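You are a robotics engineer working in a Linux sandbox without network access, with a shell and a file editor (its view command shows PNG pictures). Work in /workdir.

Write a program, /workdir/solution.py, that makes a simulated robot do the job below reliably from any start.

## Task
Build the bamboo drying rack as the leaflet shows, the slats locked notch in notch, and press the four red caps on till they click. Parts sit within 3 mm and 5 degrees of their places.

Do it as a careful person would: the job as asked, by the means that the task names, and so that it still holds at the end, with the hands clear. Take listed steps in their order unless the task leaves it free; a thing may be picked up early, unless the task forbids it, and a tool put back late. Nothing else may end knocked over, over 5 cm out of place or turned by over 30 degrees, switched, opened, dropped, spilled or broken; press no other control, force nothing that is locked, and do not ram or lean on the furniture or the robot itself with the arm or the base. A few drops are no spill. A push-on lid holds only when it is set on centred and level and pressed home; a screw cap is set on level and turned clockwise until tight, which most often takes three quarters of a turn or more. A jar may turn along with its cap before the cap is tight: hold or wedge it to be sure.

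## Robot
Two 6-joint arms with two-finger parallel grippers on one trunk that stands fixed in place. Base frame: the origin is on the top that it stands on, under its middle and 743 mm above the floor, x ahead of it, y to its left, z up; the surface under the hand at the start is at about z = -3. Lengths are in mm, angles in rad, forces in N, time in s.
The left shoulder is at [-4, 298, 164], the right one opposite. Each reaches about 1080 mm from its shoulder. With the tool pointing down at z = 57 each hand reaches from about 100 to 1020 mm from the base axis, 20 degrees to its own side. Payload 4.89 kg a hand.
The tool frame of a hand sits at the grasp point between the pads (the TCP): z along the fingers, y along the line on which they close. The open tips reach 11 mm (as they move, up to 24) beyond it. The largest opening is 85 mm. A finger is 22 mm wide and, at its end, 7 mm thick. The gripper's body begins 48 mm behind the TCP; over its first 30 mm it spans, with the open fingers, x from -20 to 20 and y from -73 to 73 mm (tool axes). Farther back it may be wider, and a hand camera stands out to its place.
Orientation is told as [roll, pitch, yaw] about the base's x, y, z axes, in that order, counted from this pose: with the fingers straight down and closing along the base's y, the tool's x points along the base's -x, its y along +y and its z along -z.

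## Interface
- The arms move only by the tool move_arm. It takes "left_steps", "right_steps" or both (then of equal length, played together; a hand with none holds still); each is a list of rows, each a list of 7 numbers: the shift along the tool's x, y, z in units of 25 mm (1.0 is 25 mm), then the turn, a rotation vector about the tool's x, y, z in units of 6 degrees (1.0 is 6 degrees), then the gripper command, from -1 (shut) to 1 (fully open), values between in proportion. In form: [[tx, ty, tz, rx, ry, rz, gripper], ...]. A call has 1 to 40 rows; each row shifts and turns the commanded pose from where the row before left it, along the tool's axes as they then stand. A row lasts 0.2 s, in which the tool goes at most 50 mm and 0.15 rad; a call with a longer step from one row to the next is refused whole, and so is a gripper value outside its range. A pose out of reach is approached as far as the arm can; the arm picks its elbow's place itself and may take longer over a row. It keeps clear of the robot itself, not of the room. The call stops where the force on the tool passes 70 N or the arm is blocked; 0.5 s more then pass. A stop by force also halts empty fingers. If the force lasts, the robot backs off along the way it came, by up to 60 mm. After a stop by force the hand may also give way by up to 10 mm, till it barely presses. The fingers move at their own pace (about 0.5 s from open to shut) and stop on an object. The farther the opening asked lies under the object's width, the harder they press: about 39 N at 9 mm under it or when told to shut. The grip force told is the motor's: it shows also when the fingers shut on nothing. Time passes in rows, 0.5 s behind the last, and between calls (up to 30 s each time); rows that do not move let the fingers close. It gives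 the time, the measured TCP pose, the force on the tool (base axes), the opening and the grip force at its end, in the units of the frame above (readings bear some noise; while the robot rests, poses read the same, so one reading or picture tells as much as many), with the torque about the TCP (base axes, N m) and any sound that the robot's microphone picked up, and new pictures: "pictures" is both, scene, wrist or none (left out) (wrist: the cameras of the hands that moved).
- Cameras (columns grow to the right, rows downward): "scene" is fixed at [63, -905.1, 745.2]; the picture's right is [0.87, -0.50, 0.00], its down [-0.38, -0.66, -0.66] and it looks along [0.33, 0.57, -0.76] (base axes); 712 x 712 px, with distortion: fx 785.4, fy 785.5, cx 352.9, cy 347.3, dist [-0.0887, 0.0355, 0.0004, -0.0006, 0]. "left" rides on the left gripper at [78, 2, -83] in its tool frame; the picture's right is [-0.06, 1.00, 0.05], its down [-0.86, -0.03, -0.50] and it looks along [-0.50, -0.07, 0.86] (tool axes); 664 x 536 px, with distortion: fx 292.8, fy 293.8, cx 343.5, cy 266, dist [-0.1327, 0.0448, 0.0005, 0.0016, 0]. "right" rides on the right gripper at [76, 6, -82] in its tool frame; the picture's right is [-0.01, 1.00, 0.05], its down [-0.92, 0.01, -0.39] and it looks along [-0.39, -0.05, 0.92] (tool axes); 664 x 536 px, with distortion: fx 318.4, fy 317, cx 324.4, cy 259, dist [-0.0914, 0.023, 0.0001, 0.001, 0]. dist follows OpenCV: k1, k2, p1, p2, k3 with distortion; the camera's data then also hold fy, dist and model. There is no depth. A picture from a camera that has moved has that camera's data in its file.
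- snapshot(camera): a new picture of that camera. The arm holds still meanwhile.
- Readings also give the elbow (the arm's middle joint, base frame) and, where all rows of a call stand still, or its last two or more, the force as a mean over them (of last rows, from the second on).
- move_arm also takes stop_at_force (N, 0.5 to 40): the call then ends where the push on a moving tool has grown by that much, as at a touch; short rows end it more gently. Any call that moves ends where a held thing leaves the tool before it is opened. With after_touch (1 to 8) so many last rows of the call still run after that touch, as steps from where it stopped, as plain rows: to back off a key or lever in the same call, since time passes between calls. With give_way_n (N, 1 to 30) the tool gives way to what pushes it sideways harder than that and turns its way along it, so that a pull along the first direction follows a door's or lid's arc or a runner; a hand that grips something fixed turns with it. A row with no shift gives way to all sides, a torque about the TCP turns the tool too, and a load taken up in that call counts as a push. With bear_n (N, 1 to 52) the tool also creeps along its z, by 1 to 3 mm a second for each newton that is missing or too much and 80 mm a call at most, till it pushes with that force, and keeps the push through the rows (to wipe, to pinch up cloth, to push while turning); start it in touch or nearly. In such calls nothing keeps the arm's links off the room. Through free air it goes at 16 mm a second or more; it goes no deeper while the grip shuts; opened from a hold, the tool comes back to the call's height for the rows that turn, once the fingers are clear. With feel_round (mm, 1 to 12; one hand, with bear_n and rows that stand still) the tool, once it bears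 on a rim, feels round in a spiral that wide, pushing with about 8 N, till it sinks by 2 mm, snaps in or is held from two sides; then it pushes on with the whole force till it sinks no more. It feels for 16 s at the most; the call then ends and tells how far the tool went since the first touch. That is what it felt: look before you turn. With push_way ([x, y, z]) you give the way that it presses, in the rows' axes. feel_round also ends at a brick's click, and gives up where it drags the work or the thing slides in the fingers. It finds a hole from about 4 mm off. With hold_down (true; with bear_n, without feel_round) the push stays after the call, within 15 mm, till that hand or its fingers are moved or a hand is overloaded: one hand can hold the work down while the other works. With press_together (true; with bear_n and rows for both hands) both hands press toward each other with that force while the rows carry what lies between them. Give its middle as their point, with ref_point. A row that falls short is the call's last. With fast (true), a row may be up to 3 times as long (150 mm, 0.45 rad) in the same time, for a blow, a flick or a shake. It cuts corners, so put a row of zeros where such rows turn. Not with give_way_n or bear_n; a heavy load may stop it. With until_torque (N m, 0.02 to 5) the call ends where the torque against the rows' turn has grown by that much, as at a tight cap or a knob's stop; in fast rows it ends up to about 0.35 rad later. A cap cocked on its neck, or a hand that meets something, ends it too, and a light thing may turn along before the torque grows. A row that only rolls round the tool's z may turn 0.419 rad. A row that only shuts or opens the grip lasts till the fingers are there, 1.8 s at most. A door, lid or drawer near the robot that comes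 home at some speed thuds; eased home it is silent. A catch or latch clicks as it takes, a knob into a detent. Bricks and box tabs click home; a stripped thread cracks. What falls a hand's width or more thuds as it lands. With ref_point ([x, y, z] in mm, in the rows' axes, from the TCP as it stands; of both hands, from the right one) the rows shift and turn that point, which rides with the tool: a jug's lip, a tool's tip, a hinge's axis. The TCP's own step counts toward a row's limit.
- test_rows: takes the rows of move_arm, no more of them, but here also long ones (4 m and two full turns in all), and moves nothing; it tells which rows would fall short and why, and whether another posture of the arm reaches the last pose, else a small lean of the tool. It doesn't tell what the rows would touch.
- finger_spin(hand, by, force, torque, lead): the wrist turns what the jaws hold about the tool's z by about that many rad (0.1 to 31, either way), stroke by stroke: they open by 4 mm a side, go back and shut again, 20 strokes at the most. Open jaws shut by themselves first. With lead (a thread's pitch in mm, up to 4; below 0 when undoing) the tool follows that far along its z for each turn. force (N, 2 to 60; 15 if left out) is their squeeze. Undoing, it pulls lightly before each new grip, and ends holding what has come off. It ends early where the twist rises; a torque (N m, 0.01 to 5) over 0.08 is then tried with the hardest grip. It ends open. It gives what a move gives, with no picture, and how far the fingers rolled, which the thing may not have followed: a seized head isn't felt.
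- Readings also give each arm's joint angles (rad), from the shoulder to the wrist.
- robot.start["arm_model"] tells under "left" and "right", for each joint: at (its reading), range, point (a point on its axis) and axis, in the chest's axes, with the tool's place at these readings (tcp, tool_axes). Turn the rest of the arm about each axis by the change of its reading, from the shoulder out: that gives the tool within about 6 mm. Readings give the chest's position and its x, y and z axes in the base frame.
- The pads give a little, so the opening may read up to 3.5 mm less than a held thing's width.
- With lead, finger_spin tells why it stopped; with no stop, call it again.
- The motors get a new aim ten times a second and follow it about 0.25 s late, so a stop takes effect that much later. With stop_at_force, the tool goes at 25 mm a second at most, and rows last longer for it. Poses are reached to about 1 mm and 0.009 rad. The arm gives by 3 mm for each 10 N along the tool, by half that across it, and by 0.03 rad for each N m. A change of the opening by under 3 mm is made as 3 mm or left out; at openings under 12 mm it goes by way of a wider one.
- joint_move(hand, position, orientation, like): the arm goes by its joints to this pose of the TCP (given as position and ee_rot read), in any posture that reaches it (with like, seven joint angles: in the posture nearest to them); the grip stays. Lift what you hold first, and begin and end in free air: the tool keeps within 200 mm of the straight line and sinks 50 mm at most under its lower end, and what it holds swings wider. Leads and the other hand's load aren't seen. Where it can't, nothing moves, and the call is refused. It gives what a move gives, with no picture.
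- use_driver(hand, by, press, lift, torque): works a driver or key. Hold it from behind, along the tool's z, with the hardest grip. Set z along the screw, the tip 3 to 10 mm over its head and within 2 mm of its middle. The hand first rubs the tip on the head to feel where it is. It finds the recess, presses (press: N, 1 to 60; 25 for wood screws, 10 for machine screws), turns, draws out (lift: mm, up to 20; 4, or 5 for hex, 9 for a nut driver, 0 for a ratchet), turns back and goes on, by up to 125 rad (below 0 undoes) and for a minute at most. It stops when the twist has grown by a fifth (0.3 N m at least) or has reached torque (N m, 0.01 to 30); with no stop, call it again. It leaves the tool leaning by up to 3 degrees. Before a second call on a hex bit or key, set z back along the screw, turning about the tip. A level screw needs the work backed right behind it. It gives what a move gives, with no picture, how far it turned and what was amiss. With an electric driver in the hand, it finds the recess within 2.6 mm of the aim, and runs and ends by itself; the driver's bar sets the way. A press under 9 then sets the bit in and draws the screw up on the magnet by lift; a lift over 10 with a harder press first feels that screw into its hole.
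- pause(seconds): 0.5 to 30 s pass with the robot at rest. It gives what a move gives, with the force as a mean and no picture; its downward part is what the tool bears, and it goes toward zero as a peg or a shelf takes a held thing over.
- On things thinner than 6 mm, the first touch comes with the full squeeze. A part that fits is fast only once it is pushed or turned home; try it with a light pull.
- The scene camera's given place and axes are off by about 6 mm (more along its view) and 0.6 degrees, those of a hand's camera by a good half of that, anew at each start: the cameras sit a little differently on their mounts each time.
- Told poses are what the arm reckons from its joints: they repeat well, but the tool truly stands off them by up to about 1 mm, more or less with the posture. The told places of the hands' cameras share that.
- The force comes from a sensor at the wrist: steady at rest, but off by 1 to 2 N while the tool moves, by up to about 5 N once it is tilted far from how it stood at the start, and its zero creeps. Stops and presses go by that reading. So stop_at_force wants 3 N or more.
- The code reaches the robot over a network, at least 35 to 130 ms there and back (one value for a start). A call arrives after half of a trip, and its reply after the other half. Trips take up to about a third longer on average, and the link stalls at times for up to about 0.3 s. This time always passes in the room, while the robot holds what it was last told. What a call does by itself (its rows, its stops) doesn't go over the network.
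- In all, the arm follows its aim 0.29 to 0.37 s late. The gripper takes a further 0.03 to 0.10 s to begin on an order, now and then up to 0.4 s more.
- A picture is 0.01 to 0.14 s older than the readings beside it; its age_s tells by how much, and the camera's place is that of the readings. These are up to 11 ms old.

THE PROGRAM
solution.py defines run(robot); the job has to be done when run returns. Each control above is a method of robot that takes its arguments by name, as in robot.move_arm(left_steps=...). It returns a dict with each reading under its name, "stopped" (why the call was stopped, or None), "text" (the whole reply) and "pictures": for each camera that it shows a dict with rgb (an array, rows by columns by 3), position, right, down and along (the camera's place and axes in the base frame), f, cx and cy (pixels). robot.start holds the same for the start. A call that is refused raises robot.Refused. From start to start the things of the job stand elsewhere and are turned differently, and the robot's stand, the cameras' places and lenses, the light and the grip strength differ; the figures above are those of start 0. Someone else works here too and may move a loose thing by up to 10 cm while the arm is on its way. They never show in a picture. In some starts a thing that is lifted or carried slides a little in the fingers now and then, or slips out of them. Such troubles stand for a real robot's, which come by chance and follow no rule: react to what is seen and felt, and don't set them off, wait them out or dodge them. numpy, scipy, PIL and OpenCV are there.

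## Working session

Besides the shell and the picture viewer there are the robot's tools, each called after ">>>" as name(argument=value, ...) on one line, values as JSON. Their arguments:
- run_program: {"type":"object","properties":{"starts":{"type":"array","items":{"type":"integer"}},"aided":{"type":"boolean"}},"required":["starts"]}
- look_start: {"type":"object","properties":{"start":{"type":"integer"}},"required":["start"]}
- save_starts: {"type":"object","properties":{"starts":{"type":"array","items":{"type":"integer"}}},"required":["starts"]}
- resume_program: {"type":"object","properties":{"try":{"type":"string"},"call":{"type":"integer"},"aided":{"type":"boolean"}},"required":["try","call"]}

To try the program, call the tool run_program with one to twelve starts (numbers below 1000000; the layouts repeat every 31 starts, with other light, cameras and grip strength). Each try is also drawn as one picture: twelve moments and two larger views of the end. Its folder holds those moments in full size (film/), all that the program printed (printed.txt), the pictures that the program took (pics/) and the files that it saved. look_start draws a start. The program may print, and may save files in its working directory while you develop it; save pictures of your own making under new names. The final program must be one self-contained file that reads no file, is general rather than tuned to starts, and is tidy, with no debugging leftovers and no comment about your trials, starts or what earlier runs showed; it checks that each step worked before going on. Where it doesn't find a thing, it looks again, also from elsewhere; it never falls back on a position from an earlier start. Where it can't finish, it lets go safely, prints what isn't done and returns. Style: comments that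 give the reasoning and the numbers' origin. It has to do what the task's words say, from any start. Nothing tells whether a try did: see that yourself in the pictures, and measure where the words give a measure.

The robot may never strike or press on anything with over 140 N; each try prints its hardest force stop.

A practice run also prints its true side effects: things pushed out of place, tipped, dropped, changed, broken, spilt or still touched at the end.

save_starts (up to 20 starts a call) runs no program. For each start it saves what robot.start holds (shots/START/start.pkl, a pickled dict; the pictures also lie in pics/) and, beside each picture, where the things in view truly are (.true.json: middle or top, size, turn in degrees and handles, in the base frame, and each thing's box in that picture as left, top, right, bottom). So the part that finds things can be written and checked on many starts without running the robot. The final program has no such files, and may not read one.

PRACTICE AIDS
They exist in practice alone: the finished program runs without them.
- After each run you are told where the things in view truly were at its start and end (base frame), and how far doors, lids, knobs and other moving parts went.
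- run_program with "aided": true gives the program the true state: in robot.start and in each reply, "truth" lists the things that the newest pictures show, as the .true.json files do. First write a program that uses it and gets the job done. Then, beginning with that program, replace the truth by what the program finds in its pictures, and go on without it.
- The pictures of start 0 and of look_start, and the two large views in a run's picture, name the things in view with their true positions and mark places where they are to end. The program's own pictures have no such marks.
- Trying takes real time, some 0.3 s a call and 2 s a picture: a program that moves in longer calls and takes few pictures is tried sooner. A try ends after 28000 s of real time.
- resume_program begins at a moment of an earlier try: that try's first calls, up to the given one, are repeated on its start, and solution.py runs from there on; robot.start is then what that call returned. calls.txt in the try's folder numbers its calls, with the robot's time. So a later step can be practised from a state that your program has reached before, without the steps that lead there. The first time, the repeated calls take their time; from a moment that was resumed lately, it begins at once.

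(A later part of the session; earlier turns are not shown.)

>>> run_program(starts=[197,198,200,202,204,205,207,209], aided=true)

```text
start 197: the program ran to its end; ended at 889 s after 368 calls; force stops 0; side effects: none; picture: runs/022_start197/film.png
truly, at the start (base frame, mm): rack frame middle [247.0, -13.0, 26.0], turned -5.0 degrees; long slat middle [341.0, -183.0, 6.0], turned -2.0 degrees; short slat middle [363.0, -366.0, 6.0], turned -170.0 degrees; long slat middle [336.0, -229.0, 6.0], turned -1.0 degrees; short slat middle [284.0, -424.0, 6.0], turned -3.0 degrees; long slat middle [298.0, -460.0, 6.0], turned 175.0 degrees; short slat middle [326.0, -280.0, 6.0], turned 179.0 degrees; long slat middle [349.0, -312.0, 6.0], turned -1.0 degrees; short slat middle [338.0, -506.0, 6.0], turned -4.0 degrees; top rail middle [344.0, 232.0, 4.0], turned 1.0 degrees; top rail middle [339.0, 124.0, 4.0], turned -7.0 degrees; peg cap middle [360.0, 167.0, 6.0], turned -106.0 degrees; peg cap middle [460.0, -68.0, 6.0], turned -14.0 degrees; peg cap middle [463.0, -136.0, 6.0], turned -165.0 degrees; peg cap middle [463.0, 67.0, 6.0], turned 122.0 degrees; leaflet middle [602.0, -67.0, 131.0], turned -91.0 degrees
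truly, at the end (base frame, mm): rack frame middle [247.0, -11.0, 26.0], turned -6.0 degrees; long slat middle [253.0, 48.0, 18.0], turned -6.0 degrees; short slat middle [272.0, -13.0, 24.0], turned -96.0 degrees; long slat middle [249.0, 9.0, 18.0], turned -6.0 degrees; short slat middle [223.0, -8.0, 24.0], turned 84.0 degrees; long slat middle [241.0, -69.0, 18.0], turned -6.0 degrees; short slat middle [321.0, -19.0, 24.0], turned -96.0 degrees; long slat middle [245.0, -31.0, 18.0], turned -6.0 degrees; short slat middle [174.0, -3.0, 24.0], turned 84.0 degrees; top rail middle [237.0, -109.0, 38.0], turned -6.0 degrees; top rail middle [258.0, 87.0, 38.0], turned -6.0 degrees; peg cap middle [138.0, 100.0, 52.0], turned 33.0 degrees; peg cap middle [117.0, -96.0, 52.0], turned -171.0 degrees; peg cap middle [356.0, -122.0, 52.0], turned 159.0 degrees; peg cap middle [377.0, 75.0, 52.0], turned 146.0 degrees; pink food colour bottle middle [428.0, -705.0, 405.0], turned -91.0 degrees
long slat: the part isn't where it was
The rack is built and its four caps are pressed on.

start 198: the program ran to its end; ended at 798 s after 332 calls; force stops 0; side effects: none; picture: runs/022_start198/film.png
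truly, at the start (base frame, mm): rack frame middle [331.0, -35.0, 24.0], turned -80.0 degrees; long slat middle [368.0, -209.0, 5.0], turned 15.0 degrees; short slat middle [566.0, -469.0, 5.0], turned 21.0 degrees; long slat middle [338.0, -282.0, 5.0], turned 6.0 degrees; short slat middle [375.0, -452.0, 5.0], turned -6.0 degrees; long slat middle [351.0, -320.0, 5.0], turned 3.0 degrees; short slat middle [362.0, -512.0, 5.0], turned -23.0 degrees; long slat middle [473.0, -355.0, 5.0], turned 8.0 degrees; short slat middle [358.0, -402.0, 5.0], turned -172.0 degrees; top rail middle [419.0, 230.0, 3.0], turned 0.0 degrees; top rail middle [340.0, 151.0, 3.0], turned 8.0 degrees; peg cap middle [488.0, 59.0, 5.0], turned -42.0 degrees; peg cap middle [460.0, 94.0, 5.0], turned 2.0 degrees; peg cap middle [480.0, -92.0, 5.0], turned -18.0 degrees; peg cap middle [516.0, -117.0, 5.0], turned 85.0 degrees; leaflet middle [641.0, -53.0, 130.0], turned -82.0 degrees
truly, at the end (base frame, mm): rack frame middle [331.0, -36.0, 24.0], turned -80.0 degrees; long slat middle [387.0, -26.0, 16.0], turned 100.0 degrees; short slat middle [319.0, 34.0, 22.0], turned 10.0 degrees; long slat middle [350.0, -33.0, 16.0], turned 100.0 degrees; short slat middle [336.0, -59.0, 22.0], turned 10.0 degrees; long slat middle [276.0, -46.0, 16.0], turned 100.0 degrees; short slat middle [328.0, -13.0, 22.0], turned 10.0 degrees; long slat middle [313.0, -39.0, 16.0], turned 100.0 degrees; short slat middle [344.0, -106.0, 22.0], turned -170.0 degrees; top rail middle [238.0, -53.0, 35.0], turned -80.0 degrees; top rail middle [425.0, -20.0, 35.0], turned -80.0 degrees; peg cap middle [218.0, 61.0, 49.0], turned 118.0 degrees; peg cap middle [405.0, 94.0, 50.0], turned 57.0 degrees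; peg cap middle [445.0, -133.0, 49.0], turned -53.0 degrees; peg cap middle [258.0, -166.0, 49.0], turned -25.0 degrees; light switch rocker middle [702.0, 339.0, 500.0], turned to 7.0 degrees (shut -7.0, open 7.0)
truly, parts that move: light switch rocker turns from -7 (shut) to 7 (open) degrees: 7 at the start, 7 to 7 on the way, 7 at the end
The rack is built and its four caps are pressed on.

start 200: the program ran to its end; ended at 871 s after 353 calls; force stops 0; side effects: none; picture: runs/022_start200/film.png
truly, at the start (base frame, mm): rack frame middle [276.0, -103.0, 23.0], turned -90.0 degrees; long slat middle [293.0, -521.0, 3.0], turned -172.0 degrees; short slat middle [244.0, -400.0, 3.0], turned -167.0 degrees; long slat middle [305.0, -348.0, 3.0], turned -1.0 degrees; short slat middle [305.0, -288.0, 3.0], turned 178.0 degrees; long slat middle [346.0, -473.0, 3.0], turned -177.0 degrees; short slat middle [359.0, -560.0, 3.0], turned 0.0 degrees; long slat middle [400.0, -417.0, 3.0], turned 9.0 degrees; short slat middle [326.0, -627.0, 3.0], turned -3.0 degrees; top rail middle [239.0, 115.0, 1.0], turned 0.0 degrees; top rail middle [309.0, 71.0, 1.0], turned -1.0 degrees; peg cap middle [278.0, 150.0, 3.0], turned -78.0 degrees; peg cap middle [422.0, -106.0, 3.0], turned 6.0 degrees; peg cap middle [422.0, -188.0, 3.0], turned 11.0 degrees; peg cap middle [423.0, -228.0, 3.0], turned -141.0 degrees; green food colour bottle middle [427.0, -973.0, 402.0], turned -70.0 degrees
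truly, at the end (base frame, mm): rack frame middle [276.0, -104.0, 23.0], turned -90.0 degrees; long slat middle [217.0, -104.0, 15.0], turned 90.0 degrees; short slat middle [277.0, -79.0, 21.0], turned -180.0 degrees; long slat middle [336.0, -103.0, 15.0], turned 90.0 degrees; short slat middle [276.0, -178.0, 21.0], turned -180.0 degrees; long slat middle [257.0, -104.0, 15.0], turned 90.0 degrees; short slat middle [277.0, -128.0, 21.0], turned 0.0 degrees; long slat middle [296.0, -104.0, 15.0], turned 91.0 degrees; short slat middle [276.0, -29.0, 21.0], turned 1.0 degrees; top rail middle [177.0, -105.0, 35.0], turned -90.0 degrees; top rail middle [376.0, -104.0, 35.0], turned -90.0 degrees; peg cap middle [176.0, 17.0, 50.0], turned 76.0 degrees; peg cap middle [375.0, 18.0, 50.0], turned 52.0 degrees; peg cap middle [178.0, -225.0, 50.0], turned -33.0 degrees; peg cap middle [376.0, -224.0, 50.0], turned 174.0 degrees
The rack is built and its four caps are pressed on.

start 202: the program ran to its end; ended at 897 s after 352 calls; force stops 0; side effects: none; picture: runs/022_start202/film.png
truly, at the start (base frame, mm): rack frame middle [355.0, -50.0, 26.0], turned -81.0 degrees; long slat middle [386.0, -226.0, 5.0], turned 7.0 degrees; short slat middle [401.0, -392.0, 5.0], turned 9.0 degrees; long slat middle [369.0, -267.0, 5.0], turned 8.0 degrees; short slat middle [325.0, -442.0, 5.0], turned 6.0 degrees; long slat middle [398.0, -308.0, 5.0], turned 5.0 degrees; short slat middle [370.0, -496.0, 5.0], turned 7.0 degrees; long slat middle [416.0, -353.0, 5.0], turned 6.0 degrees; short slat middle [424.0, -526.0, 5.0], turned -177.0 degrees; top rail middle [356.0, 199.0, 3.0], turned 3.0 degrees; top rail middle [343.0,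 142.0, 3.0], turned 7.0 degrees; peg cap middle [500.0, 9.0, 5.0], turned 91.0 degrees; peg cap middle [520.0, -169.0, 5.0], turned -149.0 degrees; peg cap middle [496.0, 71.0, 5.0], turned -72.0 degrees; peg cap middle [510.0, -111.0, 5.0], turned 95.0 degrees; leaflet middle [637.0, -74.0, 129.0], turned -84.0 degrees
truly, at the end (base frame, mm): rack frame middle [357.0, -50.0, 26.0], turned -81.0 degrees; long slat middle [421.0, -40.0, 18.0], turned 99.0 degrees; short slat middle [370.0, -130.0, 24.0], turned 9.0 degrees; long slat middle [378.0, -47.0, 18.0], turned 99.0 degrees; short slat middle [361.0, -76.0, 24.0], turned -171.0 degrees; long slat middle [335.0, -53.0, 18.0], turned 99.0 degrees; short slat middle [353.0, -24.0, 24.0], turned -171.0 degrees; long slat middle [293.0, -60.0, 18.0], turned 99.0 degrees; short slat middle [345.0, 30.0, 24.0], turned -171.0 degrees; top rail middle [250.0, -67.0, 39.0], turned -81.0 degrees; top rail middle [463.0, -33.0, 39.0], turned -81.0 degrees; peg cap middle [230.0, 63.0, 56.0], turned -155.0 degrees; peg cap middle [484.0, -163.0, 56.0], turned 175.0 degrees; peg cap middle [443.0, 97.0, 55.0], turned -18.0 degrees; peg cap middle [270.0, -197.0, 55.0], turned -32.0 degrees; pink food colour bottle middle [532.0, -727.0, 402.0], turned -84.0 degrees
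long slat: the part isn't where it was
The rack is built and its four caps are pressed on.

start 204: the program ran to its end; ended at 979 s after 390 calls; force stops 0; side effects: none; picture: runs/022_start204/film.png
truly, at the start (base frame, mm): rack frame middle [335.0, 44.0, 24.0], turned -89.0 degrees; long slat middle [401.0, -343.0, 2.0], turned 2.0 degrees; short slat middle [348.0, -305.0, 2.0], turned 4.0 degrees; long slat middle [254.0, -185.0, 2.0], turned 1.0 degrees; short slat middle [332.0, -140.0, 2.0], turned 0.0 degrees; long slat middle [379.0, -225.0, 2.0], turned -1.0 degrees; short slat middle [392.0, -392.0, 2.0], turned 0.0 degrees; long slat middle [253.0, -269.0, 2.0], turned 1.0 degrees; short slat middle [309.0, -466.0, 2.0], turned 5.0 degrees; top rail middle [394.0, 295.0, 0.0], turned 7.0 degrees; top rail middle [355.0, 236.0, 0.0], turned 0.0 degrees; peg cap middle [488.0, -22.0, 2.0], turned 6.0 degrees; peg cap middle [496.0, 144.0, 2.0], turned 74.0 degrees; peg cap middle [494.0, 184.0, 2.0], turned 66.0 degrees; peg cap middle [487.0, 19.0, 2.0], turned 68.0 degrees; leaflet middle [631.0, -10.0, 127.0], turned -90.0 degrees
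truly, at the end (base frame, mm): rack frame middle [335.0, 44.0, 24.0], turned -89.0 degrees; long slat middle [272.0, 43.0, 15.0], turned 91.0 degrees; short slat middle [333.0, 123.0, 21.0], turned 1.0 degrees; long slat middle [398.0, 45.0, 15.0], turned 91.0 degrees; short slat middle [336.0, -35.0, 21.0], turned 1.0 degrees; long slat middle [356.0, 44.0, 15.0], turned 91.0 degrees; short slat middle [335.0, 17.0, 21.0], turned 1.0 degrees; long slat middle [313.0, 44.0, 15.0], turned 91.0 degrees; short slat middle [334.0, 71.0, 21.0], turned 1.0 degrees; top rail middle [230.0, 43.0, 36.0], turned -89.0 degrees; top rail middle [440.0, 46.0, 36.0], turned -89.0 degrees; peg cap middle [442.0, -83.0, 52.0], turned -38.0 degrees; peg cap middle [227.0, 171.0, 51.0], turned -166.0 degrees; peg cap middle [438.0, 174.0, 51.0], turned 112.0 degrees; peg cap middle [231.0, -86.0, 51.0], turned -51.0 degrees; lid middle [486.0, -736.0, 445.0], turned -81.0 degrees
long slat: the part isn't where it was
short slat: the part isn't where it was
The rack is built and its four caps are pressed on.

start 205: the program ran to its end; ended at 807 s after 328 calls; force stops 0; side effects: none; picture: runs/022_start205/film.png
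truly, at the start (base frame, mm): rack frame middle [297.0, 16.0, 22.0], turned -84.0 degrees; long slat middle [296.0, -187.0, 2.0], turned 10.0 degrees; short slat middle [343.0, -346.0, 2.0], turned 5.0 degrees; long slat middle [369.0, -222.0, 2.0], turned 7.0 degrees; short slat middle [383.0, -375.0, 2.0], turned 4.0 degrees; long slat middle [355.0, -270.0, 2.0], turned 12.0 degrees; short slat middle [493.0, -398.0, 2.0], turned 10.0 degrees; long slat middle [372.0, -304.0, 2.0], turned 9.0 degrees; short slat middle [417.0, -492.0, 2.0], turned 12.0 degrees; top rail middle [238.0, 258.0, 0.0], turned -2.0 degrees; top rail middle [299.0, 193.0, 0.0], turned 6.0 degrees; peg cap middle [434.0, -14.0, 2.0], turned 141.0 degrees; peg cap middle [466.0, -142.0, 2.0], turned 161.0 degrees; peg cap middle [425.0, 131.0, 2.0], turned -163.0 degrees; peg cap middle [461.0, 57.0, 2.0], turned 101.0 degrees; leaflet middle [599.0, -9.0, 127.0], turned -81.0 degrees
truly, at the end (base frame, mm): rack frame middle [297.0, 15.0, 22.0], turned -84.0 degrees; long slat middle [356.0, 21.0, 14.0], turned 96.0 degrees; short slat middle [304.0, -59.0, 20.0], turned 6.0 degrees; long slat middle [317.0, 17.0, 14.0], turned 96.0 degrees; short slat middle [299.0, -10.0, 20.0], turned 6.0 degrees; long slat middle [277.0, 13.0, 14.0], turned 96.0 degrees; short slat middle [294.0, 39.0, 20.0], turned 6.0 degrees; long slat middle [238.0, 9.0, 14.0], turned 96.0 degrees; short slat middle [290.0, 89.0, 20.0], turned 6.0 degrees; top rail middle [199.0, 5.0, 34.0], turned -84.0 degrees; top rail middle [396.0, 25.0, 34.0], turned -84.0 degrees; peg cap middle [211.0, -115.0, 48.0], turned 27.0 degrees; peg cap middle [408.0, -95.0, 48.0], turned 122.0 degrees; peg cap middle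 [383.0, 145.0, 48.0], turned -111.0 degrees; peg cap middle [186.0, 125.0, 48.0], turned -102.0 degrees
The rack is built and its four caps are pressed on.

start 207: the program ran to its end; ended at 825 s after 331 calls; force stops 0; side effects: none; picture: runs/022_start207/film.png
truly, at the start (base frame, mm): rack frame middle [249.0, 23.0, 23.0], turned -159.0 degrees; long slat middle [303.0, -155.0, 4.0], turned 13.0 degrees; short slat middle [394.0, -183.0, 4.0], turned 12.0 degrees; long slat middle [329.0, -318.0, 4.0], turned 6.0 degrees; short slat middle [321.0, -267.0, 4.0], turned 9.0 degrees; long slat middle [363.0, -228.0, 4.0], turned 10.0 degrees; short slat middle [488.0, -377.0, 4.0], turned 20.0 degrees; long slat middle [380.0, -345.0, 4.0], turned 8.0 degrees; short slat middle [385.0, -445.0, 4.0], turned 13.0 degrees; top rail middle [330.0, 277.0, 2.0], turned 4.0 degrees; top rail middle [184.0, 232.0, 2.0], turned 3.0 degrees; peg cap middle [289.0, 194.0, 4.0], turned 17.0 degrees; peg cap middle [351.0, 198.0, 4.0], turned -40.0 degrees; peg cap middle [416.0, 77.0, 4.0], turned 95.0 degrees; peg cap middle [491.0, -81.0, 4.0], turned 110.0 degrees; leaflet middle [621.0, 22.0, 129.0], turned -81.0 degrees
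truly, at the end (base frame, mm): rack frame middle [246.0, 23.0, 23.0], turned -158.0 degrees; long slat middle [267.0, -30.0, 15.0], turned 22.0 degrees; short slat middle [179.0, -4.0, 21.0], turned 112.0 degrees; long slat middle [239.0, 41.0, 15.0], turned 22.0 degrees; short slat middle [224.0, 14.0, 21.0], turned 112.0 degrees; long slat middle [253.0, 6.0, 15.0], turned 22.0 degrees; short slat middle [268.0, 32.0, 21.0], turned -68.0 degrees; long slat middle [224.0, 76.0, 15.0], turned 22.0 degrees; short slat middle [313.0, 50.0, 21.0], turned 112.0 degrees; top rail middle [282.0, -66.0, 34.0], turned -158.0 degrees; top rail middle [210.0, 111.0, 34.0], turned 22.0 degrees; peg cap middle [102.0, 68.0, 49.0], turned -156.0 degrees; peg cap middle [319.0, 155.0, 48.0], turned 12.0 degrees; peg cap middle [173.0, -109.0, 48.0], turned -17.0 degrees; peg cap middle [390.0, -22.0, 48.0], turned 102.0 degrees; pink food colour bottle middle [559.0, -620.0, 402.0], turned -81.0 degrees
The rack is built and its four caps are pressed on.

start 209: the program ran to its end; ended at 922 s after 363 calls; force stops 0; side effects: none; picture: runs/022_start209/film.png
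truly, at the start (base frame, mm): rack frame middle [305.0, -59.0, 17.0], turned -80.0 degrees; long slat middle [338.0, -232.0, -2.0], turned 1.0 degrees; short slat middle [345.0, 125.0, -2.0], turned -179.0 degrees; long slat middle [396.0, -279.0, -2.0], turned 9.0 degrees; short slat middle [392.0, -464.0, -2.0], turned 2.0 degrees; long slat middle [212.0, -529.0, -2.0], turned 14.0 degrees; short slat middle [422.0, -548.0, -2.0], turned -172.0 degrees; long slat middle [413.0, -363.0, -2.0], turned 0.0 degrees; short slat middle [324.0, -321.0, -2.0], turned 5.0 degrees; top rail middle [218.0, 172.0, -4.0], turned 15.0 degrees; top rail middle [297.0, -435.0, -4.0], turned 2.0 degrees; peg cap middle [469.0, 79.0, -2.0], turned 79.0 degrees; peg cap middle [489.0, -92.0, -2.0], turned 86.0 degrees; peg cap middle [471.0, -142.0, -2.0], turned 87.0 degrees; peg cap middle [458.0, -12.0, -2.0], turned 46.0 degrees; leaflet middle [628.0, -98.0, 123.0], turned -85.0 degrees
truly, at the end (base frame, mm): rack frame middle [308.0, -61.0, 17.0], turned -80.0 degrees; long slat middle [365.0, -51.0, 10.0], turned 100.0 degrees; short slat middle [312.0, -84.0, 15.0], turned -170.0 degrees; long slat middle [327.0, -58.0, 10.0], turned 100.0 degrees; short slat middle [304.0, -37.0, 15.0], turned 10.0 degrees; long slat middle [252.0, -70.0, 10.0], turned 100.0 degrees; short slat middle [296.0, 9.0, 15.0], turned -170.0 degrees; long slat middle [289.0, -64.0, 10.0], turned 100.0 degrees; short slat middle [320.0, -131.0, 15.0], turned 10.0 degrees; top rail middle [402.0, -45.0, 29.0], turned -80.0 degrees; top rail middle [214.0, -76.0, 29.0], turned -80.0 degrees; peg cap middle [382.0, 70.0, 44.0], turned 130.0 degrees; peg cap middle [234.0, -192.0, 43.0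], turned -25.0 degrees; peg cap middle [422.0, -159.0, 43.0], turned 52.0 degrees; peg cap middle [194.0, 38.0, 43.0], turned -154.0 degrees; lid middle [517.0, -751.0, 441.0], turned -85.0 degrees
rail: the part has slipped out of the fingers
The rack is built and its four caps are pressed on.
```

```bash
cd /workdir && ls && cat build.sh && wc -l src/*.py && cat src/a_geometry.py
```

```text
build.sh
dev
pics
runs
shots
solution.py
src
src_v1
src_v2
start0
v
#!/bin/bash
cd /workdir
if [ "$1" = final ]; then for f in src/[a-y]_*.py; do grep -v '#DEV' $f; echo; echo; done | sed -e :a -e '/^\n*$/{$d;N;ba' -e '}' > solution.py
else for f in src/[a-z]_*.py; do cat $f; echo; echo; done > solution.py; fi
python3 -c "import ast;ast.parse(open('solution.py').read())" && wc -l solution.py
  212 src/a_geometry.py
  481 src/b_vision.py
  213 src/c_arm.py
  772 src/d_job.py
   47 src/z_dev.py
 1725 total
import functools
import itertools

import cv2
import numpy as np
from scipy.spatial.transform import Rotation

# ------------------------------------------------------------------ poses
# A pose is a 4 x 4 matrix; lengths are in mm, angles in rad.

UP = np.array([0.0, 0.0, 1.0])


def shift(x=0.0, y=0.0, z=0.0):
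    pose = np.eye(4)
    pose[:3, 3] = x, y, z
    return pose


def turn(x=0.0, y=0.0, z=0.0):
    pose = np.eye(4)
    pose[:3, :3] = cv2.Rodrigues(np.array([x, y, z], float))[0]
    return pose


def turn_about(point, x=0.0, y=0.0, z=0.0):
    return shift(*point) @ turn(x, y, z) @ shift(*np.negative(point))


def inverse(pose):
    return np.linalg.inv(pose)


def apply(pose, points):
    return np.asarray(points, float) @ pose[:3, :3].T + pose[:3, 3]


def rotvec(pose):
    return Rotation.from_matrix(pose[:3, :3]).as_rotvec()


def heading(pose):
    return np.arctan2(pose[1, 0], pose[0, 0])


def wrap(angle):
    return (angle + np.pi) % (2 * np.pi) - np.pi


def norm(vectors):
    return np.linalg.norm(vectors, axis=-1)


def flat(x, y, z, yaw):
    return shift(x, y, z) @ turn(z=yaw)


def corners(low, high):
    return np.array(list(itertools.product(*zip(low, high))), float)


DOWN = np.diag([-1.0, 1.0, -1.0, 1.0])  # the tool's axes at roll = pitch = yaw = 0


def tip_reach(opening):
    """How far the finger tips stand beyond the TCP: they swing on an arc, 11 mm open, 24 shut."""
    return np.sqrt(57.5 ** 2 - (opening / 2 - 5.7) ** 2) - 33.4


# ------------------------------------------------------------------ the kit
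# Sizes are those of a kit whose frame is 280 x 220 mm, measured on close pictures of the
# parts. A kit differs from it by one common factor, which the program measures.
# A part's origin is the middle of its underside; its x runs along its length.

SIZE = {"frame": (280, 220, 56), "long": (269, 12, 16), "short": (209, 12, 16),
        "rail": (280, 20, 12), "cap": (18, 18, 16)}
LONG_SEATS = (-60, -20, 20, 60)  # y of the pockets in the frame's short sides
SHORT_SEATS = (-75, -25, 25, 75)  # x of the pockets in its long sides
PEG_X, PEG_Y = 122, 100
SEAT_Z = {"long": 12, "short": 18, "rail": 34, "cap": 46}  # a seated part's underside
MOUTH_Z = {"long": 28, "short": 34, "rail": 56, "cap": 56}  # where it first meets its seat
NOTCH = 6.7  # half the width of a notch or pocket, to the middle of its chamfer


def teeth(half_length, notches):
    """The stretches of a bar that are left between its notches."""
    cuts = [-half_length] + [n + side * NOTCH for n in notches for side in (-1, 1)] + [half_length]
    return list(zip(cuts[::2], cuts[1::2]))


def boxes_of(kind):
    """A part as a union of boxes, each a lower and an upper corner."""
    if kind == "frame":
        half = [[(-140, 90, 0), (140, 110, 18)], [(-140, 105, 0), (140, 110, 34)],
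                [(120, -90, 0), (140, 90, 12)], [(135, -90, 0), (140, 90, 28)]]
        half += [[(a, 90, 0), (b, 105, 34)] for a, b in teeth(140, SHORT_SEATS)]
        half += [[(120, a, 0), (135, b, 28)] for a, b in teeth(90, LONG_SEATS)]
        half = np.array(half, float)
        return np.sort(np.concatenate([half, half * [-1, -1, 1]]), axis=1)
    x, y, z = np.array(SIZE[kind]) / [2, 2, 1]
    if kind == "long":
        return np.array([[(-x, -y, 0), (x, y, 11)]]
                        + [[(a, -y, 11), (b, y, z)] for a, b in teeth(x, SHORT_SEATS)])
    if kind == "short":
        return np.array([[(-x, -y, 5), (x, y, z)]]
                        + [[(a, -y, 0), (b, y, 5)] for a, b in teeth(x, LONG_SEATS)])
    return np.array([[(-x, -y, 0), (x, y, z)]])


def within(boxes, points):
    return ((points[:, None] > boxes[:, 0]) & (points[:, None] < boxes[:, 1])).all(2).any(1)


def ring(radius, z, count=24):
    angles = np.arange(count) * 2 * np.pi / count
    return np.c_[radius * np.cos(angles), radius * np.sin(angles), np.full(count, z)]


def edges_of(kind):
    """Points on the part's convex edges, each with the normals of the two faces that meet there."""
    boxes, axes, found = boxes_of(kind), np.eye(3), []
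    for index, box in enumerate(boxes):
        for along, i, j in itertools.product(range(3), (0, 1), (0, 1)):
            u, v = (along + 1) % 3, (along + 2) % 3
            first, second = axes[u] * (2 * i - 1), axes[v] * (2 * j - 1)
            low, high = box[:, along]
            points = np.zeros((int(np.sqrt(high - low) * 1.3 + (high - low) / 12), 3))
            points[:, along] = np.linspace(low + 2.05, high - 2.05, len(points))
            points[:, u], points[:, v] = box[i, u], box[j, v]
            bare = ~within(boxes[:index], points - 0.1 * (first + second))
            if kind != "frame" and along == 1:  # a notch's lips are bevelled, so they show no one edge
                bare &= abs(points[:, 0]) == SIZE[kind][0] / 2
            for probe in (first - second, second - first, first + second):
                bare &= ~within(boxes, points + 0.1 * probe)
            found += [(point, first, second) for point in points[bare]]
    if kind == "rail":
        for x, spoke in itertools.product((-PEG_X, PEG_X), ring(1, 0, 12)):
            found.append((spoke * HOLE_RADIUS + [x, 0, SIZE[kind][2]], UP, -spoke))
    return np.array(found).transpose(1, 0, 2)


HOLE_RADIUS = 4.2
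BOXES = {kind: boxes_of(kind) for kind in SIZE}
EDGES = {kind: edges_of(kind) for kind in SIZE}
PEGS = [[(x - 4, y - 4, 34), (x + 4, y + 4, 56)] for x in (-PEG_X, PEG_X) for y in (-PEG_Y, PEG_Y)]
SOLIDS = dict(BOXES, frame=np.concatenate([BOXES["frame"], PEGS]))
CAP_SKIN = np.concatenate([ring(8.5, 0), ring(8.9, 0.7), ring(8.9, 14), ring(7, 16)])  # a bevelled drum


class Body:
    """A part of the kit, or the frame, at a pose."""

    def __init__(self, kind, pose, scale):
        self.kind, self.pose, self.scale = kind, pose, scale
        self.match = 0.0  # the share of its edges in view that the last fit found
        self.spread = np.full(6, np.inf)  # that fit's uncertainty, in the body's own axes

    @property
    def size(self):
        return np.array(SIZE[self.kind]) * self.scale

    @property
    def middle(self):
        return apply(self.pose, [0, 0, self.size[2] / 2])

    @property
    def ends(self):
        length, _, height = self.size
        return apply(self.pose, [[-length / 2, 0, height / 2], [length / 2, 0, height / 2]])

    def footing(self, quarters=None):
        """In the part's axes: the middle of the face that it lies on after so many quarter turns from
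        upright (as it lies now, if left out), with z pointing up through the part. A bar rolls about
        its length, a cap tips about a diameter."""
        angle = (self.stance if quarters is None else quarters) * np.pi / 2
        tumble = turn(y=angle) if self.kind == "cap" else turn(x=angle)
        return shift(z=self.size[2] / 2) @ tumble @ shift(z=-abs(tumble[:3, 2]) @ self.size / 2)

    @property
    def stance(self):
        """By how many quarter turns the part has tumbled from upright."""
        return max(range(4), key=lambda quarters: (self.pose @ self.footing(quarters))[2, 2])

    def at(self, pose):
        return Body(self.kind, pose, self.scale)

    def place(self, points):
        return apply(self.pose, np.asarray(points) * self.scale)

    def hulls(self):
        if self.kind == "cap":
            return [self.place(CAP_SKIN)]
        return [self.place(corners(*box)) for box in SOLIDS[self.kind]]

    def hides(self, eye, points):
        """Which points this body hides from the eye (the slab test of rays against boxes)."""
        local = inverse(self.pose)
        eye, points = apply(local, eye) / self.scale, apply(local, points) / self.scale
        boxes = BOXES[self.kind] + np.array([[0.15], [-0.15]])  # so that no edge hides itself
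        reach = (boxes - eye)[None] / (points - eye + 1e-9)[:, None, None]
        enter, leave = reach.min(2).max(2), reach.max(2).min(2)
        return ((enter < leave) & (enter < 1) & (leave > 0)).any(1)

    def gap(self, points, radii=0):
        """The least distance from this body of these points, or of balls around them."""
        local, boxes = apply(inverse(self.pose), points)[:, None], SOLIDS[self.kind] * self.scale
        return (norm(local - local.clip(boxes[:, 0], boxes[:, 1])).min(1) - radii).min()

    def overlaps(self, other):
        """Does the other lie along this body and mostly within it, so that they can't both be there?"""
        points = (np.linspace(*other.ends, 7)[1:-1] - self.middle) @ self.pose[:3, :3]
        return (abs(points) < self.size / 2 + 4).all(1).sum() >= 3
```

```bash
cd /workdir && cat src/z_dev.py && cat dev/ev.sh
```

```text
import pickle, time
MR = np.array([1, 1, 1, 1e3, 1e3, 1e3])
REC = []; JOB = []
DROP = dict(long=.35, short=.35, rail=.5, cap=.6, max=0, gap=80)
ONLY = []
def say(*things):
    def f(t):
        if isinstance(t, (float, np.floating)): return '%.2f' % t
        if isinstance(t, np.ndarray): return '[' + ' '.join('%.1f' % v for v in t.ravel()) + ']'
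        if isinstance(t, tuple): return '(' + ' '.join(map(f, t)) + ')'
        return str(t)
    line = ' '.join(['#%d' % (REC[0].n if REC else 0), *map(f, things)])
    if REC and REC[0].file: REC[0].lines.append(line)
    else: print(line)
def dump(picture, bodies):
    if REC: REC[0].put(('fit', getattr(picture, 'n', REC[0].n), picture.hand, picture.pose, [(b.kind, b.pose, b.scale) for b in bodies]))
class Recorder:
    def __init__(s, robot):
        s.robot, s.start, s.Refused, s.n = robot, robot.start, robot.Refused, 0
        s.rng = np.random.default_rng(int(abs(sum(robot.start['right_position'])) * 10)); s.drops = 0; s.last = -999
        REC[:] = [s]; s.lines = []; s.t0 = time.time(); s.file = None if type(robot).__name__ == 'Replay' else open('rec.pkl', 'wb'); s.put(('call', 0, 'start', {}, robot.start))
    def close(s):
        say('real time', time.time() - s.t0, 'cpu', time.process_time())
        if s.file: s.file.close(); open('say.txt', 'w').write('\n'.join(s.lines) + '\n')
    def put(s, x):
        if s.file: pickle.dump(x, s.file); s.file.flush()
    def __getattr__(s, name):
        def call(**k):
            h = 'left' if 'left_steps' in k else 'right'; rows = k.get(h + '_steps'); arm = JOB and JOB[0].arms[h]
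            if name == 'move_arm' and arm and arm.held and len(rows) > 8 and 'stop_at_force' not in k and not hasattr(arm.held, 'tried') and not arm.held.match:
                arm.held.tried = True
                if s.rng.random() < DROP.get(arm.held.kind, 0) and s.drops < DROP['max'] and s.n > s.last + DROP['gap']:
                    s.drops += 1; s.last = s.n; i = int(s.rng.integers(2, max(4, len(rows) - 3)))
                    g = 2 * (arm.opening + 6) / 85 - 1
                    raw(**{h + '_steps': rows[:i] + [r[:6] + [g] for r in rows[i:i + 2]]})
                    say('DROP', arm.held.kind, i, len(rows))
                    return dict(raw(**{h + '_steps': [[0.] * 6 + [g]] + [[0.] * 6 + [-1.]] * 3}), stopped='dropped')
            return raw(**k)
        def raw(**k):
            r = getattr(s.robot, name)(**k); s.n += 1
            q = dict(r); q['pictures'] = {c: {a: b for a, b in p.items() if a != 'rgb'} for c, p in (r.get('pictures') or {}).items()}
            s.put(('call', s.n, name, k, q))
            if name != 'test_rows':
                extra = [l for l in r['text'].split('\n') if not l.startswith(('t:', 'left', 'right', 'chest', 'stops so')) and 'pics/' not in l]
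                if extra and not ('stop_at_force' in k and len(extra) == 1 and 'changed by as much' in extra[0]): say('   !', r.get('t'), extra)
            return r
        return call
#!/bin/bash
# events of a run
for r in "$@"; do echo "== $r"; grep -E "DROP|TROUBLE|left the tool|leant|inspected|any hold|hand over|tipping|set down|passed its|blocked|Error|drag" /workdir/runs/$r/say.txt | sed 's/; the commanded pose is now the measured one//; s/stopped in row/row/' | grep -v "TROUBLE the part has slipped" | cut -c1-210; done
```

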